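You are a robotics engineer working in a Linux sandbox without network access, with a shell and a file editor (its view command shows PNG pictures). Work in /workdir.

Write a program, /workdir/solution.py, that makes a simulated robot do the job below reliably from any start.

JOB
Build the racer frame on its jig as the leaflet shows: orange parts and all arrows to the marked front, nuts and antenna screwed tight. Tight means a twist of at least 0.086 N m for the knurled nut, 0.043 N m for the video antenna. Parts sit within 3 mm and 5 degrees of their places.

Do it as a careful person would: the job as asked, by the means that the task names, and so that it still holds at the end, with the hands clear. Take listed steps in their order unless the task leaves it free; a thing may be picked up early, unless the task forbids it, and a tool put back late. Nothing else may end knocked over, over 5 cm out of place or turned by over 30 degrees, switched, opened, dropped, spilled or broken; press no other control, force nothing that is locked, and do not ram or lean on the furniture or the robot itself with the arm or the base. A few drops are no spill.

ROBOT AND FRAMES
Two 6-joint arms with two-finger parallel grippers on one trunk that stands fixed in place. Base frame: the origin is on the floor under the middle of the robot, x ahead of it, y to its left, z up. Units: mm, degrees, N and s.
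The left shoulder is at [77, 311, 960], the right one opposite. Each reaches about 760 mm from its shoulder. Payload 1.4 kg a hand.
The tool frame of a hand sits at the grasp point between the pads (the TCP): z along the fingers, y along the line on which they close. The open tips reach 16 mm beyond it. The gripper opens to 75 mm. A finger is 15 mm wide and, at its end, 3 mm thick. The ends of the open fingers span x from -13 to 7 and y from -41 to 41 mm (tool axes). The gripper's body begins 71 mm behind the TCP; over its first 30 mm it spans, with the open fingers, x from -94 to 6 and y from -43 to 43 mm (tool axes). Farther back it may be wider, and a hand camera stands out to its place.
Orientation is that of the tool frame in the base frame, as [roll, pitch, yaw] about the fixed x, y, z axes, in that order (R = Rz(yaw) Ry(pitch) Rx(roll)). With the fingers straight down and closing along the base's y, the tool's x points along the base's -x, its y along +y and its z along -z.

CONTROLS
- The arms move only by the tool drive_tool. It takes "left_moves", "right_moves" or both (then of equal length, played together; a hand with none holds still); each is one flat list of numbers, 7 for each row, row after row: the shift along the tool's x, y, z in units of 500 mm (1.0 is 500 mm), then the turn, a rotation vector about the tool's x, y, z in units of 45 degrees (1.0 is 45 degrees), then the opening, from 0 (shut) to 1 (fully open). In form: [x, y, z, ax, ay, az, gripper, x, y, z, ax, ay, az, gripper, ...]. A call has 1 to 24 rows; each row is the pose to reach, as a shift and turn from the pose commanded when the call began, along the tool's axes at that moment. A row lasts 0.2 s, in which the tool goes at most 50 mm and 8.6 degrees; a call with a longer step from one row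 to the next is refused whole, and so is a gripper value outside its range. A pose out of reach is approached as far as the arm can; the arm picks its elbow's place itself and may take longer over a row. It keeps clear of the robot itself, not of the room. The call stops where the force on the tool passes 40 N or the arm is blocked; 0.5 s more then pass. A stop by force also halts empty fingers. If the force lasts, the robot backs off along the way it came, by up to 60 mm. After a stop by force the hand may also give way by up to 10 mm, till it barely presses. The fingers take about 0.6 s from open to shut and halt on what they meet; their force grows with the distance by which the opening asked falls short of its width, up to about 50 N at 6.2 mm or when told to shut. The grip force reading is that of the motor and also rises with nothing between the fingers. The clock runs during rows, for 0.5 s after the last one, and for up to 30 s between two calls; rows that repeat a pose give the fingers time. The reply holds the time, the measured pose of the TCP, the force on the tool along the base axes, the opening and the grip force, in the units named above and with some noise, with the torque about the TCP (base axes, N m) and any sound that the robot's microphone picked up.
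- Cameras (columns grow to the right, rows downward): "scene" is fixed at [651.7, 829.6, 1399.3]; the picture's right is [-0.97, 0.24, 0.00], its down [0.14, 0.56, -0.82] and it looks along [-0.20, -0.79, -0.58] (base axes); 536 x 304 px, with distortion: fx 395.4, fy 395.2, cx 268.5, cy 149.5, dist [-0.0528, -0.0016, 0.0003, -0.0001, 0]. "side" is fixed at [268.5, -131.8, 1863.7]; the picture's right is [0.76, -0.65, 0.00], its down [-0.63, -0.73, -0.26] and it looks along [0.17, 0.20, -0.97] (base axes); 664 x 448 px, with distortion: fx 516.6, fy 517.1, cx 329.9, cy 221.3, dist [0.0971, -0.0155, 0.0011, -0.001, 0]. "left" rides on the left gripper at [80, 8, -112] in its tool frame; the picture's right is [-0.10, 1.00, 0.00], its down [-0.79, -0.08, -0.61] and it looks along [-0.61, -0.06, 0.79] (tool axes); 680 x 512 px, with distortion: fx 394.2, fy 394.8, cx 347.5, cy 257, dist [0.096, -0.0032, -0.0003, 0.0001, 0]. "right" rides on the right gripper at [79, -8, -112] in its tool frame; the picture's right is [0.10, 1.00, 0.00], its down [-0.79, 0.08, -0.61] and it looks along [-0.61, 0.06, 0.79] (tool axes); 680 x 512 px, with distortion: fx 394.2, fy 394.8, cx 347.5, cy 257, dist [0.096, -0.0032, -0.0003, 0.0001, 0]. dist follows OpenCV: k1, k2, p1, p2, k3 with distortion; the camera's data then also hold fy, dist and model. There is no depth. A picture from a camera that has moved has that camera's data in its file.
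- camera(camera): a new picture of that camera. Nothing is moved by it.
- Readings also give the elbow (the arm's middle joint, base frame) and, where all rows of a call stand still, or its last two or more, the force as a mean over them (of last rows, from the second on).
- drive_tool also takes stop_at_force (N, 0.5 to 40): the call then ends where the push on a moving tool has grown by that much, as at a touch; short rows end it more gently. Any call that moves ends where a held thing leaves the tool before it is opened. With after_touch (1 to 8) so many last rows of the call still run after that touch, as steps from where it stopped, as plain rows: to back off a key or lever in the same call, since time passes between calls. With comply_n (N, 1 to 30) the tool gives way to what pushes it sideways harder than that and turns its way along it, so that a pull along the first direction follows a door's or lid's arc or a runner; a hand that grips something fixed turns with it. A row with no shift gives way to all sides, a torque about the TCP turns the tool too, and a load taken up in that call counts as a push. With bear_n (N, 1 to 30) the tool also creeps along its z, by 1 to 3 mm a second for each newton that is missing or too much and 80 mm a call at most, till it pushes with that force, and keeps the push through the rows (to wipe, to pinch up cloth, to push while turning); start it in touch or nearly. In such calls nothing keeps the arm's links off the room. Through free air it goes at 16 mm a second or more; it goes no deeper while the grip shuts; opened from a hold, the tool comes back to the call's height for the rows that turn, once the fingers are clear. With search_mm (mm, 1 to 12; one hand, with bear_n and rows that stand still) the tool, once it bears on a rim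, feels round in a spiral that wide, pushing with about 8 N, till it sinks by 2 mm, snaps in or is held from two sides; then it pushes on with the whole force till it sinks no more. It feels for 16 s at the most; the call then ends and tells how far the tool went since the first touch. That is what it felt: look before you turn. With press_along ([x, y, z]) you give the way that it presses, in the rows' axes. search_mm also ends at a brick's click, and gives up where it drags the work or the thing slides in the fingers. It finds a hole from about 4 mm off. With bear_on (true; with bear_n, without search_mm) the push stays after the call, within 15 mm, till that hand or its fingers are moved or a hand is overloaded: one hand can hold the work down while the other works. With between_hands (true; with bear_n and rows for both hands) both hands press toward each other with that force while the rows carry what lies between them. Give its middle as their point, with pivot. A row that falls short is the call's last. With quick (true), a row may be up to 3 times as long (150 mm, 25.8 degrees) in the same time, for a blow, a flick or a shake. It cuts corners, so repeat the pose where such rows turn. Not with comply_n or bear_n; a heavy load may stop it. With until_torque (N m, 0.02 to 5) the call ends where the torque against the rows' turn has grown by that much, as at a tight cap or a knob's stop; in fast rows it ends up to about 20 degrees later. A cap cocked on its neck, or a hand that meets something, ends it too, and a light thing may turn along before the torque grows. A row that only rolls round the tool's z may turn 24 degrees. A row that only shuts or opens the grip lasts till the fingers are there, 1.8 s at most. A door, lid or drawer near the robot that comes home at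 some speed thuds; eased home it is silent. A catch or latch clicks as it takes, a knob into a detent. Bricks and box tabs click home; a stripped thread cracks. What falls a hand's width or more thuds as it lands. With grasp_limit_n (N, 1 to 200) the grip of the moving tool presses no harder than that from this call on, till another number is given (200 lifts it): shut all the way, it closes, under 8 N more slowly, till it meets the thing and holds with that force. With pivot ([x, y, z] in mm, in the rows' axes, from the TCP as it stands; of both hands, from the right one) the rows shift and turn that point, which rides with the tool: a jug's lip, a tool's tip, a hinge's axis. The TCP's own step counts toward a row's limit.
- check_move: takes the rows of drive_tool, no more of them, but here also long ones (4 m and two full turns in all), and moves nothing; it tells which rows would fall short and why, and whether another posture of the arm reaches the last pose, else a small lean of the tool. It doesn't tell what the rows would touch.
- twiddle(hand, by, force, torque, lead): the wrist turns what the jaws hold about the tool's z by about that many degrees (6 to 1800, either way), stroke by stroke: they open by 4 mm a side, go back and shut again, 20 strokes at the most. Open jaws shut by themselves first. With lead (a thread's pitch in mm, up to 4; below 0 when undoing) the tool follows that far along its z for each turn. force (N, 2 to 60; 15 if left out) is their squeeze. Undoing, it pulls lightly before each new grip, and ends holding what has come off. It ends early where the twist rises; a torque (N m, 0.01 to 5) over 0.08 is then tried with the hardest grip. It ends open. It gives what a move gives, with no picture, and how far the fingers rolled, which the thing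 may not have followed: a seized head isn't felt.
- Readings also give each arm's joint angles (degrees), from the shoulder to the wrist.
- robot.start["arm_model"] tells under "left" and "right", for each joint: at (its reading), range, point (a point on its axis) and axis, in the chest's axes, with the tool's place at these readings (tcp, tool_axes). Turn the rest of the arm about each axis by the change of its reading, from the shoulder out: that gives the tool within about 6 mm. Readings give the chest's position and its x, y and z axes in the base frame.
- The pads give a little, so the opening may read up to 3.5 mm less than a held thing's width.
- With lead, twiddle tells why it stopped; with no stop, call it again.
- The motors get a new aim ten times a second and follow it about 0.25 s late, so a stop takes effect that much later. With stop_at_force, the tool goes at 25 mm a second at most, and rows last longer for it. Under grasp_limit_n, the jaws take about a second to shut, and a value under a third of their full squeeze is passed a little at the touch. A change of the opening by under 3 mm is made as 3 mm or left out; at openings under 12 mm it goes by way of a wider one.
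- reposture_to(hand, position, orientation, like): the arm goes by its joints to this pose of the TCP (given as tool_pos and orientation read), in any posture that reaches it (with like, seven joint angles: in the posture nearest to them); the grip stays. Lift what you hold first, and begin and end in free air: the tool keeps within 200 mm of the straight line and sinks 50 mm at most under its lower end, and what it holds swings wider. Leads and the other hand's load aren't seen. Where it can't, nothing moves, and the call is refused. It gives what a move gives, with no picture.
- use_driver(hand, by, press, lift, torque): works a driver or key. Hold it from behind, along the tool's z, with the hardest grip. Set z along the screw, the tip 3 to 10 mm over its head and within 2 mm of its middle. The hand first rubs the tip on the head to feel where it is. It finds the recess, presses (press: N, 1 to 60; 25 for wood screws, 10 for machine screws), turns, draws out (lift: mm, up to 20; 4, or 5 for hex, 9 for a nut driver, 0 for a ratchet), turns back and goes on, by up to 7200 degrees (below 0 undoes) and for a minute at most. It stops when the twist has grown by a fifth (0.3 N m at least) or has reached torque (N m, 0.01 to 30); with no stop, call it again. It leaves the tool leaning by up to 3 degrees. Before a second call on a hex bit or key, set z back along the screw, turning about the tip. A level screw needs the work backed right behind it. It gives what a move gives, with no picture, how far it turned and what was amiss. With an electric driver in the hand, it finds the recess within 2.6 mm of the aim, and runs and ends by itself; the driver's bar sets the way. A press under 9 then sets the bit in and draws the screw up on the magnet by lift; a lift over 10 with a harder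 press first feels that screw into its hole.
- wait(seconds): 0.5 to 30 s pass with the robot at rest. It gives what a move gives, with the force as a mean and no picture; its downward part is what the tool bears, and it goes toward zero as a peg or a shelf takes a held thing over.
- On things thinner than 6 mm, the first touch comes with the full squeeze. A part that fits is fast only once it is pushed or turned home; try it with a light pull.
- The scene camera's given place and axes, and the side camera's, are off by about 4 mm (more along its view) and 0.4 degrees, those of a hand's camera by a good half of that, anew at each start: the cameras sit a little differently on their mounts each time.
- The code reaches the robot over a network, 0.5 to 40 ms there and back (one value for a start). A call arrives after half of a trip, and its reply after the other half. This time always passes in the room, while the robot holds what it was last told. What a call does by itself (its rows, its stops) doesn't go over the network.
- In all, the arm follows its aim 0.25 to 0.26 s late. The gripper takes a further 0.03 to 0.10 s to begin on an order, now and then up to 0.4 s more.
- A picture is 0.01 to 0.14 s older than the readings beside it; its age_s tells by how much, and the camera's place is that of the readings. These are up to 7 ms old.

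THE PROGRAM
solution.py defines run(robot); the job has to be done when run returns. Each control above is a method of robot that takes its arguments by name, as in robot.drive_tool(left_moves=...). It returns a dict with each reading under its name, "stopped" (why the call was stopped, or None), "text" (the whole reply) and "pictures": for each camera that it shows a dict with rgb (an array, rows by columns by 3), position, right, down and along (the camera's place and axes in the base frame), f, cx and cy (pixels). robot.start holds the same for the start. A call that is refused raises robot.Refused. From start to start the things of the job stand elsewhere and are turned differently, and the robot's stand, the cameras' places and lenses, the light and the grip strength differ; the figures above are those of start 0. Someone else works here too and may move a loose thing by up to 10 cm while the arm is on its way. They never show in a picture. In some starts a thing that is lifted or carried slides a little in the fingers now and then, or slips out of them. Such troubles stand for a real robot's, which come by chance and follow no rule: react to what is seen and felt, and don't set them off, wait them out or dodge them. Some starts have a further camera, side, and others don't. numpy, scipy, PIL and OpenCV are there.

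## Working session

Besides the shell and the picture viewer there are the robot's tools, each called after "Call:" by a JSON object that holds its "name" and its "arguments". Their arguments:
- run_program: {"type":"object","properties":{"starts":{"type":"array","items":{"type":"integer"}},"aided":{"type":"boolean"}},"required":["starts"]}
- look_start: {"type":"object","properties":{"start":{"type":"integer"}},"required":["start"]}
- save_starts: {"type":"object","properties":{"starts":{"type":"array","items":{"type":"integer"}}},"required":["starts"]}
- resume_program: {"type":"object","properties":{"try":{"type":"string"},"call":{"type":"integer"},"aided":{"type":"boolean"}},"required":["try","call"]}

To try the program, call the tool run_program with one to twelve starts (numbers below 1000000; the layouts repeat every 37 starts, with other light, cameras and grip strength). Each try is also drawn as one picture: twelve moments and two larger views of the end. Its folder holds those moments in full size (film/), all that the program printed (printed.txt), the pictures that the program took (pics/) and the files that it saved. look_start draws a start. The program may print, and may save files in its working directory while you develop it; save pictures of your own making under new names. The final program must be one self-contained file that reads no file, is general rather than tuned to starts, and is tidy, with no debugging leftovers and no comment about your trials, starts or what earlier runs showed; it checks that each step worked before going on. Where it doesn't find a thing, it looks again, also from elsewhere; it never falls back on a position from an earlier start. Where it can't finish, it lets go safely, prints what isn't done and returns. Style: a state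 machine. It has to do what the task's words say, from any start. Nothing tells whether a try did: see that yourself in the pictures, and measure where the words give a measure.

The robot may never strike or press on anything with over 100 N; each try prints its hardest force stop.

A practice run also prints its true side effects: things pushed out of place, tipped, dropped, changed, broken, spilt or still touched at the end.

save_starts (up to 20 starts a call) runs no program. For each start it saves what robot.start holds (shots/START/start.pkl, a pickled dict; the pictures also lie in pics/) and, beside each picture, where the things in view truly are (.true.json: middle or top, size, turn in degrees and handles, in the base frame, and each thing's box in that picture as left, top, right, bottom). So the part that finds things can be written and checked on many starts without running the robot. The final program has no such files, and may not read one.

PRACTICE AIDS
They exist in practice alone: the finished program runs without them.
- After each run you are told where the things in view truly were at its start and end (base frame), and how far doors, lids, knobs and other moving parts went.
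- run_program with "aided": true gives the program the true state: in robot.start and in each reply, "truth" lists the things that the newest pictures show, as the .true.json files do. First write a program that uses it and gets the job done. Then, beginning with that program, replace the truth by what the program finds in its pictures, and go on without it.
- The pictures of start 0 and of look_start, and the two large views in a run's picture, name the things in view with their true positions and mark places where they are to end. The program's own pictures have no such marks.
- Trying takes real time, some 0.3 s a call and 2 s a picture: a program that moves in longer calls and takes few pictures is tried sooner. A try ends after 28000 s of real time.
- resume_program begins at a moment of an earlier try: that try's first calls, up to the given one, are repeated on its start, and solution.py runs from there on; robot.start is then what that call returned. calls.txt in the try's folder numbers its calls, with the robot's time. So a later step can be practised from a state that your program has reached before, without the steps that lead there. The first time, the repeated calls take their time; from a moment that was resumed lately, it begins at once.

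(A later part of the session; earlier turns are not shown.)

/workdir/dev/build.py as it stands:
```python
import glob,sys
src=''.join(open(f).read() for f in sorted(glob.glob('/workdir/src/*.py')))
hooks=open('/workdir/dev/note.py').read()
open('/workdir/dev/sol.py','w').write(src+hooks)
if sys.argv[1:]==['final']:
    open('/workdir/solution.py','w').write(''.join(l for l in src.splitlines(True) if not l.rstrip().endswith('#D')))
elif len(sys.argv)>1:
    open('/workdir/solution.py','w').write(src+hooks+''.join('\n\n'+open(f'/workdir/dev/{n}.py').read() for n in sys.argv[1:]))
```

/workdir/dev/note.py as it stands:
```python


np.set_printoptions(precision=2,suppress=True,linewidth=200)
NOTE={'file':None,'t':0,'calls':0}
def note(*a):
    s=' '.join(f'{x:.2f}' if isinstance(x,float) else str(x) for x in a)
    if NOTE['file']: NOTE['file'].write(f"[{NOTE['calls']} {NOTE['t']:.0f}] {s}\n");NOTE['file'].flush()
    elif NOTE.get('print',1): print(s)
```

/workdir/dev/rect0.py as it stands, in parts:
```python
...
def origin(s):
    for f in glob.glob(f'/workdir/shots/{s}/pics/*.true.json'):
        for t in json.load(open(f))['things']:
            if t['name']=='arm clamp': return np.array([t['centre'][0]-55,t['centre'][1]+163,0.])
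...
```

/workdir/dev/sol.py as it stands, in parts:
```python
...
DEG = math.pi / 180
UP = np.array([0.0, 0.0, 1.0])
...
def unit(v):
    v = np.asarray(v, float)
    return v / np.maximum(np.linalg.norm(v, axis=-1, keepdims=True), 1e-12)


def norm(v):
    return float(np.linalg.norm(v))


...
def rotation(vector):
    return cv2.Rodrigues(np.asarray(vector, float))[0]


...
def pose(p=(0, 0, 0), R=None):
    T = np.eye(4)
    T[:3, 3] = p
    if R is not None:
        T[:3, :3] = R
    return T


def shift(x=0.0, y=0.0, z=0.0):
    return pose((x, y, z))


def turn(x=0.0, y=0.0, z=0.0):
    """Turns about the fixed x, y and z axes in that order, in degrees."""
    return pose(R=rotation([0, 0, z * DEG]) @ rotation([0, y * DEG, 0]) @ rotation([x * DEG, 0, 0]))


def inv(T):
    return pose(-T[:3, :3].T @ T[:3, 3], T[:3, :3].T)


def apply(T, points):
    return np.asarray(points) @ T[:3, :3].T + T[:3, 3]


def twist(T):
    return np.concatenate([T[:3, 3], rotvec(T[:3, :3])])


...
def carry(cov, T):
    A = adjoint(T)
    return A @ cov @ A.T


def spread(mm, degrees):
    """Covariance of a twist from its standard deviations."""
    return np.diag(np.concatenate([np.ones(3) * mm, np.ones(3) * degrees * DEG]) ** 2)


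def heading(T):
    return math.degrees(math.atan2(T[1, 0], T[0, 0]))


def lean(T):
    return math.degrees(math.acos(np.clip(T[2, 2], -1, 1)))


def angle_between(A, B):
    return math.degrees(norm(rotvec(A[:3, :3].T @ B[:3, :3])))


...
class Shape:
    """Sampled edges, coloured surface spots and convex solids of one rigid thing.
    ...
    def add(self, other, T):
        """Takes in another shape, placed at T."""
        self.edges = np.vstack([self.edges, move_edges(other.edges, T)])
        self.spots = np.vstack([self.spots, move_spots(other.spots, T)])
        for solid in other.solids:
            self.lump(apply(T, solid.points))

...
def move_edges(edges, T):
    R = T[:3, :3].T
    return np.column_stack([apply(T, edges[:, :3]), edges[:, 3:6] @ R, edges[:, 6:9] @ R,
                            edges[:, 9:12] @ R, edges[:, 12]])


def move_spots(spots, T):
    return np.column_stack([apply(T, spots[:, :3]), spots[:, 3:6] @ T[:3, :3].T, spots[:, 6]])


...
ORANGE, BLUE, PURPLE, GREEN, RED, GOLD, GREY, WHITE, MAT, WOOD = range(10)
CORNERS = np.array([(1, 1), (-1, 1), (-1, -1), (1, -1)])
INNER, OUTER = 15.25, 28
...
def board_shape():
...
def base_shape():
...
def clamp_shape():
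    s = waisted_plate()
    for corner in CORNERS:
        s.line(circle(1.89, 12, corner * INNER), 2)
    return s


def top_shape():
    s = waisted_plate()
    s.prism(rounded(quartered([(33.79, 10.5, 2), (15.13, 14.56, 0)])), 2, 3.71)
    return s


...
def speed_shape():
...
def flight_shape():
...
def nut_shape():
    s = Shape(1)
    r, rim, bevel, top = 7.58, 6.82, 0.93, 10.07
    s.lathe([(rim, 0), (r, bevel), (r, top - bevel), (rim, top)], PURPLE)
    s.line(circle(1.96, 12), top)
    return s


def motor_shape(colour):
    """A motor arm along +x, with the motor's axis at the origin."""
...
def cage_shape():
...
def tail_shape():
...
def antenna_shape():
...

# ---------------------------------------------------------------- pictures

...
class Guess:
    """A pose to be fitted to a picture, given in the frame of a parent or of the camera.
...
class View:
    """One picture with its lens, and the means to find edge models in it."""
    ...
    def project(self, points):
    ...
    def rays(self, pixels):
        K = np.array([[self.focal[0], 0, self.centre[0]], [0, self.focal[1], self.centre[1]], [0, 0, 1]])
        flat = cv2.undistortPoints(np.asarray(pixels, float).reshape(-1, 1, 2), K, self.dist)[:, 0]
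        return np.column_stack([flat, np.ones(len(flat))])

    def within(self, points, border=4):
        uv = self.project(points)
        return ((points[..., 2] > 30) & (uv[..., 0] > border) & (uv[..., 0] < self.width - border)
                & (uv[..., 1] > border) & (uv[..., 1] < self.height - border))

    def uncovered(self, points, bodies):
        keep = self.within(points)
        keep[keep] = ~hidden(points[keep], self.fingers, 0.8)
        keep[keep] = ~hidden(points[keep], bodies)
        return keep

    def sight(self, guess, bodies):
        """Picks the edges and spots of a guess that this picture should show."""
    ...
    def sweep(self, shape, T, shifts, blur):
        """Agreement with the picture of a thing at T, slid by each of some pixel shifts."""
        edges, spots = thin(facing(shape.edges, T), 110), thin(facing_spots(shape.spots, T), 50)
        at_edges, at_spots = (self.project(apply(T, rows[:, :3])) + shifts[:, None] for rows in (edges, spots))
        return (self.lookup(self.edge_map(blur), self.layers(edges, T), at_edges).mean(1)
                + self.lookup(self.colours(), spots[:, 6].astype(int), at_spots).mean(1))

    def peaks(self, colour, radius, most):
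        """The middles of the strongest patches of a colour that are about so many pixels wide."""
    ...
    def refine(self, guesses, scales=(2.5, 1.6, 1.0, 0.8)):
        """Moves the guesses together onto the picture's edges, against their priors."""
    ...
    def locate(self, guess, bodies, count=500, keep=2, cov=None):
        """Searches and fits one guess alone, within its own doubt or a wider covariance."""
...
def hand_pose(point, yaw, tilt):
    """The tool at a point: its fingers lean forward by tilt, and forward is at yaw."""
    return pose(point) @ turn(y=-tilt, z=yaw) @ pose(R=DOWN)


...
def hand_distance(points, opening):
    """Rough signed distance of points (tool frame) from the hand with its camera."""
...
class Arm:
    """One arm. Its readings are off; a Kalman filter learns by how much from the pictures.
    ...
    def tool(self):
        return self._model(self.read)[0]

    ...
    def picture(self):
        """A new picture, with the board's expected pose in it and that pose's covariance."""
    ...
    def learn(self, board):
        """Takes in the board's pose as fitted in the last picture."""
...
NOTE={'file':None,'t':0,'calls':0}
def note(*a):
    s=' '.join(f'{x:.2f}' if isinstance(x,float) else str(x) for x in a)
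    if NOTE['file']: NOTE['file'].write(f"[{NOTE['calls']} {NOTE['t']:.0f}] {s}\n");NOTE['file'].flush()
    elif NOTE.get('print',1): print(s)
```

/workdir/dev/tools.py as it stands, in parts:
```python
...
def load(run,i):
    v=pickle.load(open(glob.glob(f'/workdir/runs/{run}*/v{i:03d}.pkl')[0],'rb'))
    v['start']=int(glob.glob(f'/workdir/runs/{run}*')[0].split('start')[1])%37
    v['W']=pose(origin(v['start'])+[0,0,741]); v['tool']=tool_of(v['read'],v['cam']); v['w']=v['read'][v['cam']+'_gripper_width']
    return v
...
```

View /workdir/view/m.png

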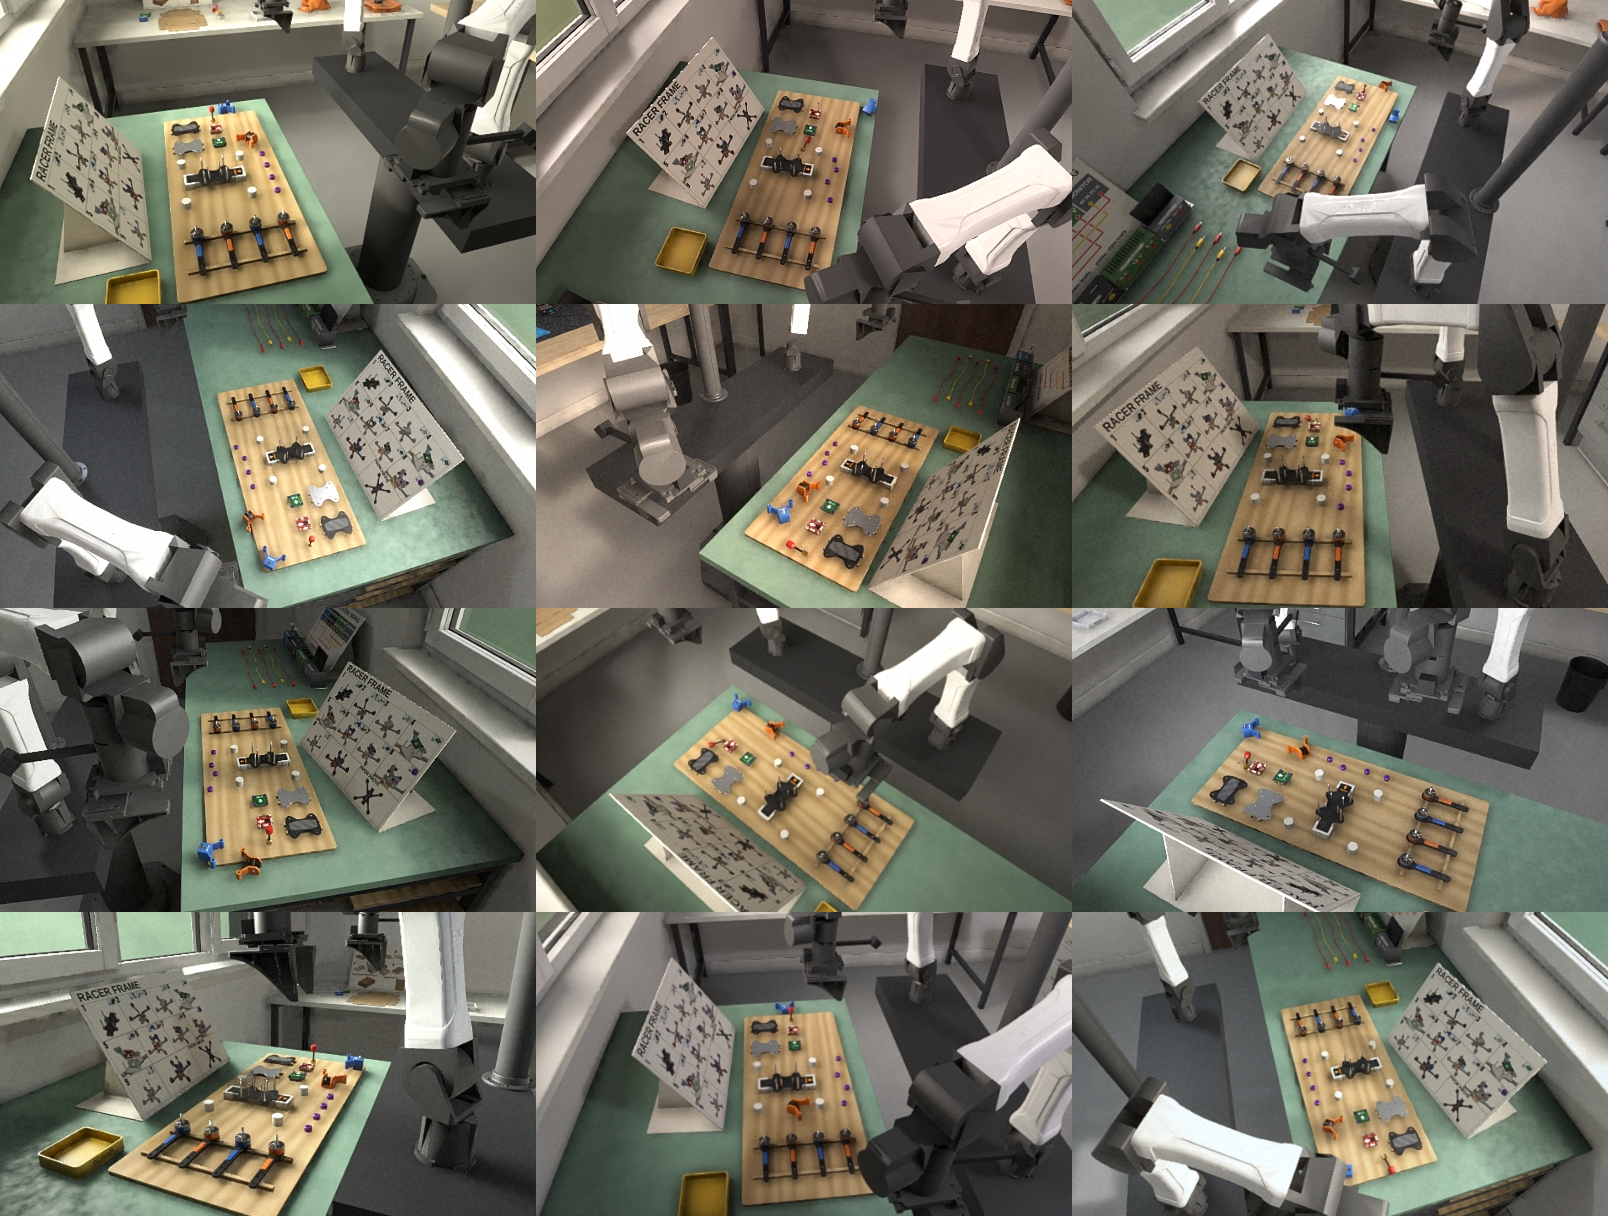

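```bash
cd /workdir; cat > src/50_kinds.py <<'E'


# ---------------------------------------------------------------- what can be done with each kind

class Kind:
    """A kind of part: how it looks, how it can lie and how it can be held.

    rests lists the directions (own frame) that may point down, the usual ones first.
    A contact is (middle, directions of the approach about z, width, depths of the tips, cost).
    holes lists (x, y, z of the hole's lower end). twin is the turn about z that changes nothing.
    """

    def __init__(self, name, shape, colour, patch, rests, contacts, holes, usual=1, twin=360, rail=None):
        self.name, self.shape, self.colour, self.patch = name, shape, colour, patch
        self.twin, self.rail, self.usual = twin, rail, usual
        self.holes = np.array(holes, float)
        self.cloud = shape.cloud()
        self.middle = (self.cloud.min(0) + self.cloud.max(0)) / 2
        self.radius = np.linalg.norm(self.cloud - self.middle, axis=1).max()
        self.anchor = shape.spots[shape.spots[:, 6] == colour, :3].mean(0)
        self.rests = [self.resting(unit(down)) for down in rests]
        self.twins = np.array([turn(z=yaw) for yaw in range(0, 360, twin or 15)])
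        rows = [row for contact in contacts for row in self.holds(*contact)]
        self.grasps, self.widths, self.touches, self.costs = (np.array(column) for column in zip(*rows))

    def resting(self, down):
        axis = np.cross(down, -UP)
        axis = unit(axis) if norm(axis) > 1e-6 else np.array([1.0, 0, 0])
        T = pose(R=rotation(axis * math.acos(-down[2])))
        return shift(z=-apply(T, self.cloud)[:, 2].min()) @ T

    def holds(self, middle, yaws, width, depths, cost, tilts=range(-30, 61, 6)):
        for yaw, tilt, (rank, depth) in itertools.product(yaws, tilts, enumerate(depths)):
            slope = np.clip(tilt, 0, 90) * DEG
            d = depth / (math.cos(slope) + math.sin(slope)) if depth < 9 else depth - 2 * math.sin(2 * slope)
            G = hand_pose(middle, yaw, tilt) @ shift(min(d, 7) - 6, 0, d - 16)
            if hand_distance(apply(inv(G), self.cloud), width + 2).min() > -0.2:
                yield G, width, middle, cost + 0.4 * rank


def all_kinds():
    around, steep = range(0, 360, 15), range(-96, 133, 6)
    down, sides = (0, 0, -1), [(0, 1, 0), (0, -1, 0)]
    outer, inner = [(*(c * OUTER), 0) for c in CORNERS], [(*(c * INNER), 0) for c in CORNERS]
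    sleeves = [(0, OUTER, 7), (0, -OUTER, 7)]
    waist = [((x, 0, 1), (0, 180), 42, (5.5, 3.5, 1.3), abs(x) / 10) for x in (0, 4, -4)]
    kinds = {}
    for colour, name in ((ORANGE, "orange"), (BLUE, "blue")):
        kinds[name] = Kind(
            name + " motor arm", motor_shape(colour), colour, 24, [down, (0, 1, 0.3), (0, -1, 0.3)],
            [((0, 0, 15), around, 26, (6.5,), 1.0), ((-40, 0, 2.5), (0, 180), 12.4, (6, 1.3), 0.0)],
            [((x - 80) * math.sqrt(2), 0, 0) for x in (OUTER, INNER)], rail=8)
    kinds["clamp"] = Kind("arm clamp", clamp_shape(), GREY, 30, [down], waist, outer + inner, twin=180, rail=8)
    kinds["top"] = Kind("top plate", top_shape(), GREY, 30, [down], waist, outer, twin=180, rail=8)
    for key, name, shape, colour, width in (("speed", "speed controller", speed_shape(), GREEN, 40),
                                            ("flight", "flight controller", flight_shape(), RED, 38)):
        kinds[key] = Kind(name, shape, colour, 18, [down],
                          [((0, 0, 4), range(0, 360, 90), width, (5, 2.8), 0)], inner, rail=7)
    kinds["cage"] = Kind(
        "camera cage", cage_shape(), ORANGE, 24, [down, (-1, 0, 0), (-0.45, 1, 0), (-0.45, -1, 0), (0, 0, 1)],
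        [((x, 0, 22), (0, 180), 28, (10, 6), abs(x + 28) / 10, steep) for x in (-28, -32)]
        + [((0, y, 23), around[::2], 10.7, (8,), 3) for y in (OUTER, -OUTER)], sleeves)
    kinds["tail"] = Kind(
        "tail mount", tail_shape(), BLUE, 20, [down, (1, 0, 0), (0.45, 1, 0), (0.45, -1, 0), (0, 0, 1)],
        [((x, 0, 21), (0, 180), 27.6, (10, 6), abs(x - 29) / 10, steep) for x in (29, 34)]
        + [((29, 0, 22), (90, 270), 25.6, (9,), 0.3)]
        + [((0, y, 23), around[::2], 10.7, (8,), 3) for y in (OUTER, -OUTER)], sleeves, usual=2)
    kinds["nut"] = Kind("knurled nut", nut_shape(), PURPLE, 8, [down, (1, 0, 0)],
                        [((0, 0, 6.5), (0,), 15, (4.8, 3.3), 0, steep)], [(0, 0, 0)], twin=0)
    kinds["antenna"] = Kind("video antenna", antenna_shape(), RED, 9, [down, (1, 0, -0.05)],
                            [((0, 0, 45), (0,), 16.6, (6, 4), 0, steep)], [(0, 0, 0)], usual=2, twin=0)
    return kinds


class Thing:
    """One part. T is its pose in the world, or in the tool's frame while it is held."""

    def __init__(self, kind):
        self.kind = kind
        self.T = self.cov = self.last = self.goal = self.holder = None
        self.near = 1e9

    @property
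    def lying(self):
        return self.T is not None and self.holder is None

    def lose(self):
        if self.T is not None:
            self.last = (self.holder.tool @ self.T if self.holder else self.T)[:3, 3]
        if self.holder:
            self.holder.held = None
        self.T = self.holder = self.goal = None
        self.near = 1e9
E
cat > src/60_world.py <<'E'


# ---------------------------------------------------------------- the bench as it is known

MAT_LEVEL = -11.0
SEEN_WELL, SEEN_BADLY = 0.55, 0.36


class Trouble(Exception):
    """A step that did not work out."""


def on_board(points, margin=0.0):
    x, y = np.asarray(points)[..., 0], np.asarray(points)[..., 1]
    return (np.abs(x + 30) < 150 + margin) & (np.abs(y) < 340 + margin)


def ground(points, margin=0.0):
    return np.where(on_board(points, margin), 0.0, MAT_LEVEL)


def doubt_about(T, point, mm, degrees):
    """Covariance in T's own frame of shifts and turns along the world's axes about its point."""
    return carry(spread(np.array(mm), np.array(degrees)), inv(T) @ pose(apply(T, point)))


def find_board(robot):
    """The board's pose in the base frame, from the fixed cameras."""
    shape = Shape()
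    shape.add(board_shape(), np.eye(4))
    shape.add(base_shape(), np.eye(4))
    shape.edges = np.vstack([shape.edges[shape.edges[:, 2] < 0.1], shape.edges[shape.edges[:, 2] > 0.1][::6]])
    shape.spots = np.vstack([shape.spots[shape.spots[:, 6] >= MAT], shape.spots[shape.spots[:, 6] < MAT][::5]])
    best = None
    for name in ("scene", "side"):
        if name not in robot.start["pictures"]:
            continue
        view = View(robot.start["pictures"][name])
        guess = Guess(shape, inv(view.given) @ shift(520, 0, 740), spread(np.array([80, 100, 10]), np.array([0.3, 0.3, 3])))
        view.sight(guess, [])
        guess = view.locate(guess, [], 8000, 4)
        if best is None or guess.quality > best[0]:
            best = guess.quality, view.given @ guess.T
    note('board', best[0], twist(best[1]))  #D
    return best[1]


class World:
    """The board, the parts and the two arms, kept up to date from the hands' pictures."""

    def __init__(self, robot):
        self.robot = robot
        self.board = board_shape()
        self.kinds = all_kinds()
        counts = dict(orange=2, blue=2, nut=4)
        self.things = [Thing(kind) for key, kind in self.kinds.items() for _ in range(counts.get(key, 1))]
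        self.frame = Thing(Kind("bottom plate", base_shape(), GREY, 30, [], [((0, 0, 99), (0,), 1, (1,), 0)], []))
        self.frame.T, self.frame.goal, self.frame.cov = np.eye(4), np.eye(4), np.zeros((6, 6))
        self.disturb()
        leaflet = [(145 + 0.7 * z, y, z - 11) for y in range(-270, 271, 15) for z in range(0, 271, 15)]
        tray = [(x, y, 15) for x in range(135, 270, 15) for y in range(240, 390, 15)]
        rim = [(-180, y, 0) for y in range(-340, 341, 3)] + [(x, y, 0) for x in range(-180, 121, 3) for y in (-340, 340)]
        self.fixtures = np.vstack([self.board.cloud(self.board.solids[1:]), leaflet, tray, rim])
        place = find_board(robot)
        self.arms = [Arm(robot, hand, place) for hand in ("left", "right")]

    def lying(self):
        return [thing for thing in [self.frame] + self.things if thing.lying]

    def missing(self):
        return [thing for thing in self.things if thing.T is None]

    def disturb(self):
        """Allows for what a touch may have done to the frame and the parts on it."""
        for thing in self.lying():
            if thing.goal is not None:
                thing.cov = thing.cov + spread(np.array([0.5, 0.5, 0.15]), np.array([0.15, 0.15, 0.4]))

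    def obstacles(self, but=()):
        return np.vstack([self.fixtures] + [apply(t.T, t.kind.cloud) for t in self.lying() if t not in but])

    def look(self, arm, wanted=None):
        """Takes a picture and fits the board and all things to it. Gives each thing's fit."""
        view, T, cov = arm.picture()
        board = Guess(self.board, T, cov)
        guesses = {thing: Guess(thing.kind.shape, thing.T, thing.cov, board) for thing in self.lying()
                   if view.within(apply(T @ thing.T, thing.kind.middle), -150)}
        if arm.held:
            guesses[arm.held] = Guess(arm.held.kind.shape, inv(arm.mount) @ arm.held.T, arm.held.cov)
        everything = [board, *guesses.values()]

        def bodies(but=None):
            return [(g.shape, g.seen) for g in everything if g is not but]

        def sight_all():
            for g in everything:
                view.sight(g, bodies(g))

        sight_all()
        if not self.place_camera(view, board, [g for g in everything if g.parent]):
            note('  camera not placed', arm.hand)  #D
            if np.trace(cov[3:, 3:]) > (1.0 * DEG) ** 2:
                return {}
        elif np.abs(view.project(apply(board.T, arm.tool[:3, 3] * [1, 1, 0])) - view.project(apply(T, arm.tool[:3, 3] * [1, 1, 0]))).max() > 5:
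            sight_all()
        for thing, guess in guesses.items():
            self.follow(view, guess, bodies(guess), thing is wanted or thing is arm.held)
        gone = [thing for thing, g in guesses.items() if self.gone(thing, g, thing is wanted)]
        doubtful = [g for g in guesses.values() if g.share < SEEN_BADLY or len(g.edges) < 12]
        view.refine([g for g in everything if g not in doubtful], (1.5, 1.0, 0.8))
        arm.learn(board)
        for thing, guess in guesses.items():
            if guess not in doubtful:
                thing.T = guess.T if guess.parent else arm.mount @ guess.T
                thing.cov = guess.cov + doubt_about(guess.T, thing.kind.middle, [0.2, 0.2, 0.1], [0.1, 0.1, 0.2])
                thing.near = min(thing.near, norm(apply(guess.seen, thing.kind.middle)))
        note('look', arm.hand, 'board', board.share, len(board.edges), 'moved', twist(inv(T @ arm.tool) @ board.T @ arm.tool) * [1, 1, 1, 57, 57, 57], ' '.join(f'{t.kind.name[:5]}:{g.share:.2f}/{g.tint:.1f}/{len(g.edges)}' for t, g in guesses.items() if len(g.edges) > 11))  #D
        for thing in gone:
            note('  gone', thing.kind.name)  #D
            everything.remove(guesses.pop(thing))
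            thing.lose()
        for thing in self.missing():
            guess = self.find(view, board, thing, bodies(), thing is wanted)
            if guess:
                guesses[thing] = guess
                everything.append(guess)
        film(view, everything, arm, self)  #D
        return guesses

    @staticmethod
    def place_camera(view, board, guesses):
        """Searches the camera's pose with all that lies on the board as one rigid thing."""
        scene = Guess(board.shape, board.T, board.doubt)
        scene.edges = np.vstack([board.edges] + [move_edges(g.edges[::2], g.T) for g in guesses])
        scene.spots = np.vstack([board.spots] + [move_spots(g.spots[::3], g.T) for g in guesses])
        if len(scene.edges) < 30:
            return False
        turns = math.sqrt(np.trace(board.doubt[3:, 3:])) / DEG
        fit = view.locate(scene, None, int(np.clip(4000 * turns ** 1.5, 500, 24000)), 3, 2 * board.doubt)
        if fit.share < (0.45 if turns > 1 else 0.3):
            return False
        board.T, board.cov = fit.T, fit.cov
        return True

    @staticmethod
    def follow(view, guess, bodies, matters):
        """Brings a guess onto its thing, searching wider if it matters and isn't there."""
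        if len(guess.edges) < 12:
            return
        cov = guess.doubt + spread(0.3, 0.3)
        if guess.parent:
            cov = cov + carry(guess.parent.cov, inv(guess.T))
        fit = view.locate(guess, None, 300 if matters else 120, 2 if matters else 1, 2 * cov)
        if fit.share < (0.62 if matters else SEEN_BADLY) and len(guess.edges) > 25:
            wide = cov + carry(spread(3, 6), pose(guess.edges[:, :3].mean(0)))
            other = view.locate(guess, bodies, 3000, 3, wide)
            if other.share > max(fit.share + 0.1, SEEN_WELL - 0.05) and len(other.edges) > 0.6 * len(fit.edges):
                fit, guess.doubt = other, wide
        guess.T = inv(guess.parent.T) @ fit.T if guess.parent else fit.T
        guess.edges, guess.spots, guess.share, guess.tint = fit.edges, fit.spots, fit.share, fit.tint

    @staticmethod
    def gone(thing, guess, wanted):
        if thing.holder or thing.goal is not None or len(guess.edges) < 25:
            return False
        if wanted:
            return guess.exposed > 0.3 and guess.quality < 0.65
        return guess.exposed > 0.7 and guess.share < SEEN_BADLY and guess.quality < 0.5

    def find(self, view, board, thing, bodies, thorough):
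        """Looks all over a picture for a thing whose place isn't known."""
        kind = thing.kind
        best = None
        for rests in (kind.rests[:kind.usual], kind.rests[kind.usual:] if thorough else []):
            for T in self.candidates(view, board, kind, rests, bodies):
                guess = self.fit_resting(view, board, kind, T, bodies)
                if guess and (best is None or guess.quality > best.quality):
                    best = guess
            if best and best.quality > 0.95:
                break
        if best is None or best.share < SEEN_WELL or best.quality < 0.8:
            return None
        thing.T, thing.cov = best.T, 2 * best.cov + carry(board.cov, inv(best.T)) + spread(0.3, 0.3)
        thing.near = norm(apply(best.seen, kind.middle))
        note('  found', kind.name, best.T[:3, 3], 'yaw', heading(best.T), 'lean', lean(best.T), 'share', best.share, best.tint, best.exposed, 'dist', thing.near)  #D
        return best

    def candidates(self, view, board, kind, rests, bodies):
        """The few poses that best match patches of the kind's colour which nothing explains."""
        eye = inv(board.T)

        def on_level(pixel, z):
            ray = eye[:3, :3] @ view.rays(pixel)[0]
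            return eye[:3, 3] + ray * (z - eye[2, 3]) / min(ray[2], -1e-3)

        scale = view.focal[0] / min(400, norm(on_level(view.centre * [1, 0.5], 0) - eye[:3, 3]))
        taken = [apply(t.T, t.kind.cloud[::7]) for t in self.lying() if kind.colour in t.kind.shape.spots[:, 6]]
        taken = cKDTree(np.vstack(taken + [self.fixtures[:1]])[:, :2])
        found = []
        for pixel in view.peaks(kind.colour, kind.patch * scale, 30) if rests else ():
            point = on_level(pixel, kind.anchor[2])
            seen = apply(board.T, point[None])
            if (not on_board(point, 110) or point[0] > 150 or norm(seen) > 520 or taken.query(point[:2])[0] < 5
                    or not view.uncovered(seen, [body for body in bodies if body[0] is not self.board][-1:])[0]):
                continue
            reach = view.focal[0] / norm(seen) * max(3, 0.5 * kind.patch)
            blur = 2 if reach < 9 else 4
            steps = np.arange(-reach, reach + 1, 0.8 * blur)
            shifts = np.array(list(itertools.product(steps - steps.mean(), repeat=2)))
            for rest in rests:
                anchor = apply(rest, kind.anchor)
                z = ground(point) + anchor[2] + (0.7 * kind.rail if kind.rail else 0)
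                upright = lean(rest) < 1
                for yaw in range(0, max(1, kind.twin) if upright else 360, 6 if kind.radius > 45 else 10):
                    lie = turn(z=yaw) @ pose(-anchor) @ rest
                    scores = view.sweep(kind.shape, board.T @ pose(on_level(pixel, z)) @ lie, shifts, blur)
                    found.append((scores.max(), pose(on_level(pixel + shifts[scores.argmax()], z)) @ lie))
        chosen = []
        for score, T in sorted(found, key=lambda f: -f[0]):
            if len(chosen) < 3 and score > max(0.75, 0.85 * max(f[0] for f in found)) and all(
                    norm(apply(T, kind.middle) - apply(C, kind.middle)) > 8 or angle_between(T, C) > 25 for C in chosen):
                chosen.append(T)
        return chosen

    def fit_resting(self, view, board, kind, T, bodies):
        """Fits a thing near T: flat on a known level if that agrees, else perched anyhow."""
        def fitted(T, mm, degrees, count):
            guess = Guess(kind.shape, board.T @ T, doubt_about(T, kind.middle, mm, degrees))
            view.sight(guess, bodies)
            return view.locate(guess, bodies, count, 2)

        def on_level(T, z):
            eye, middle = inv(board.T)[:3, 3], apply(T, kind.middle)
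            rise = z - apply(T, kind.cloud)[:, 2].min()
            return pose((middle - eye) * rise / (middle - eye)[2]) @ T

        best = fitted(T, [3, 3, 3], [0.3, 0.3, 4], 500)
        if best.exposed < 0.55:
            return None
        rough = inv(board.T) @ best.T
        middle = apply(rough, kind.middle)
        levels = [0] * int(on_board(middle, 10)) + [MAT_LEVEL] * int(not on_board(middle, -10))
        levels += [kind.rail] if kind.rail and on_board(middle) else []
        if best.share > SEEN_BADLY:
            best = max((fitted(on_level(rough, z), [1, 1, 0.3], [0.3, 0.3, 1.5], 100) for z in levels),
                       key=lambda g: g.quality)
        if best.share < 0.7 and kind.radius > 10:
            perched = fitted(T, [4, 4, 5], [11, 11, 8], 4000)
            if perched.share > best.share + 0.07:
                best = perched
        best.T, best.parent = inv(board.T) @ best.T, board
        cloud = apply(best.T, kind.cloud[::3])
        others = [t for t in self.lying() if norm(apply(t.T, t.kind.middle) - middle) < t.kind.radius + kind.radius]
        overlap = max((np.mean(cKDTree(apply(t.T, t.kind.cloud)).query(cloud)[0] < 3) for t in others), default=0)
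        return best if best.exposed > 0.55 and len(best.edges) > 20 and overlap < 0.25 else None
E
cat >> dev/note.py <<'E'
FILM={'n':0,'dir':None}
def film(view,guesses,arm,world):
    if not FILM['dir']: return
    im=cv2.resize(view.rgb[...,::-1],None,fx=1.5,fy=1.5,interpolation=cv2.INTER_CUBIC)
    for g in guesses:
        col=(255,255,0) if g.share>.55 else (0,255,255) if g.share>.36 else (255,0,255)
        for u,w in ((view.project(apply(g.seen,g.edges[:,:3]))+.5)*1.5).astype(int):
            if 0<=u<im.shape[1] and 0<=w<im.shape[0]: im[w,u]=col
    im=np.ascontiguousarray(im[::-1,::-1]);cv2.putText(im,f"{FILM['n']} call {NOTE['calls']} {arm.hand}",(3,16),0,.55,(0,255,255))
    cv2.imwrite(f"{FILM['dir']}/f{FILM['n']:03d}.jpg",im,[1,92]);note('  film',FILM['n']);FILM['n']+=1
E
python3 dev/build.py; cat > dev/t11.py <<'E'
from tools import *
import sol;sol.NOTE['print']=0
class R: pass
t=time.time()
for s in range(37):
    r=R();r.start=pickle.load(open(f'shots/{s}/start.pkl','rb'));r.start['pictures'].pop('side',None)
    print(s,(twist(find_board(r))-np.r_[origin(s)+[0,0,741],0,0,0])*[1,1,1,57,57,57],end='\n' if s%3==2 else ' ')
print(time.time()-t)
t=time.time();k=all_kinds();print(time.time()-t,{n:(len(x.grasps),len(x.cloud)) for n,x in k.items()})
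E
python3 dev/t11.py
```

```text
0 [9.1  3.17 3.17 0.07 0.03 0.59] 1 [ 4.35  1.1  10.95  0.1   0.16  0.12] 2 [-3.4  -5.06 -0.42 -0.02 -0.05 -0.18]
3 [ 9.68  4.29  3.52  0.   -0.09  0.54] 4 [ 0.59  0.41  8.15 -0.1  -0.02 -0.21] 5 [ 5.34 -8.19  2.17 -0.07 -0.09  0.26]
6 [ 5.78 -5.13 -4.05 -0.   -0.09  0.1 ] 7 [-0.33  2.58  5.23  0.14 -0.   -0.09] 8 [ 8.37  7.38  3.45 -0.01 -0.12 -0.18]
9 [ 1.09  3.44  3.97  0.   -0.08 -0.03] 10 [-2.99 10.05  5.91  0.07  0.02  0.03] 11 [ 7.91 -5.58 12.19 -0.45 -0.23  0.19]
12 [-8.27 -5.31 -5.2  -0.13  0.12  0.01] 13 [-2.25  7.59  0.3  -0.05 -0.    0.29] 14 [-5.27  0.36 -1.42  0.19 -0.06  0.11]
15 [ 4.08  8.3  12.93 -0.19 -0.07  0.02] 16 [ 7.47 -0.57  5.89  0.21  0.24 -0.35] 17 [-1.16 -2.22  0.73  0.04 -0.08  0.17]
18 [ 0.12 -0.59  1.1  -0.02  0.1  -0.15] 19 [ 5.18  4.36  3.52  0.02 -0.1   0.21] 20 [-1.25 -8.   -3.08 -0.02 -0.14 -0.12]
21 [ -2.25   2.49 -10.63   0.11   0.    -0.15] 22 [-4.85 -0.06  5.79  0.13 -0.01  0.14] 23 [ 1.74 -5.33 -9.07 -0.03  0.08  0.38]
24 [-0.49 -2.95  1.72 -0.1   0.1  -0.05] 25 [-2.05  1.18 -4.53 -0.04  0.02  0.28] 26 [ 4.88  5.17  3.03  0.07 -0.04 -0.06]
27 [ 0.21 -3.   -3.1  -0.02 -0.02 -0.15] 28 [ 0.27  5.51 -0.04  0.1  -0.09 -0.09] 29 [ 2.85  5.91  1.27  0.04 -0.02 -0.13]
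30 [ 2.54 -4.05  6.3  -0.14 -0.09  0.13] 31 [-5.14  6.66  3.68  0.   -0.12  0.2 ] 32 [-1.92  1.29  0.88  0.01 -0.01 -0.25]
33 [ 1.59 -5.97 -0.98 -0.25 -0.09  0.13] 34 [ 2.57 -5.39  4.18 -0.16 -0.14 -0.27] 35 [ 0.19 -0.6   9.6   0.12 -0.01 -0.11]
36 [-2.72  4.32  0.21  0.   -0.13  0.  ] 11.333919048309326
1.7040245532989502 {'orange': (438, 1182), 'blue': (438, 1182), 'clamp': (274, 1462), 'top': (274, 1462), 'speed': (128, 510), 'flight': (128, 451), 'cage': (306, 1813), 'tail': (314, 1493), 'nut': (78, 162), 'antenna': (78, 416)}
```

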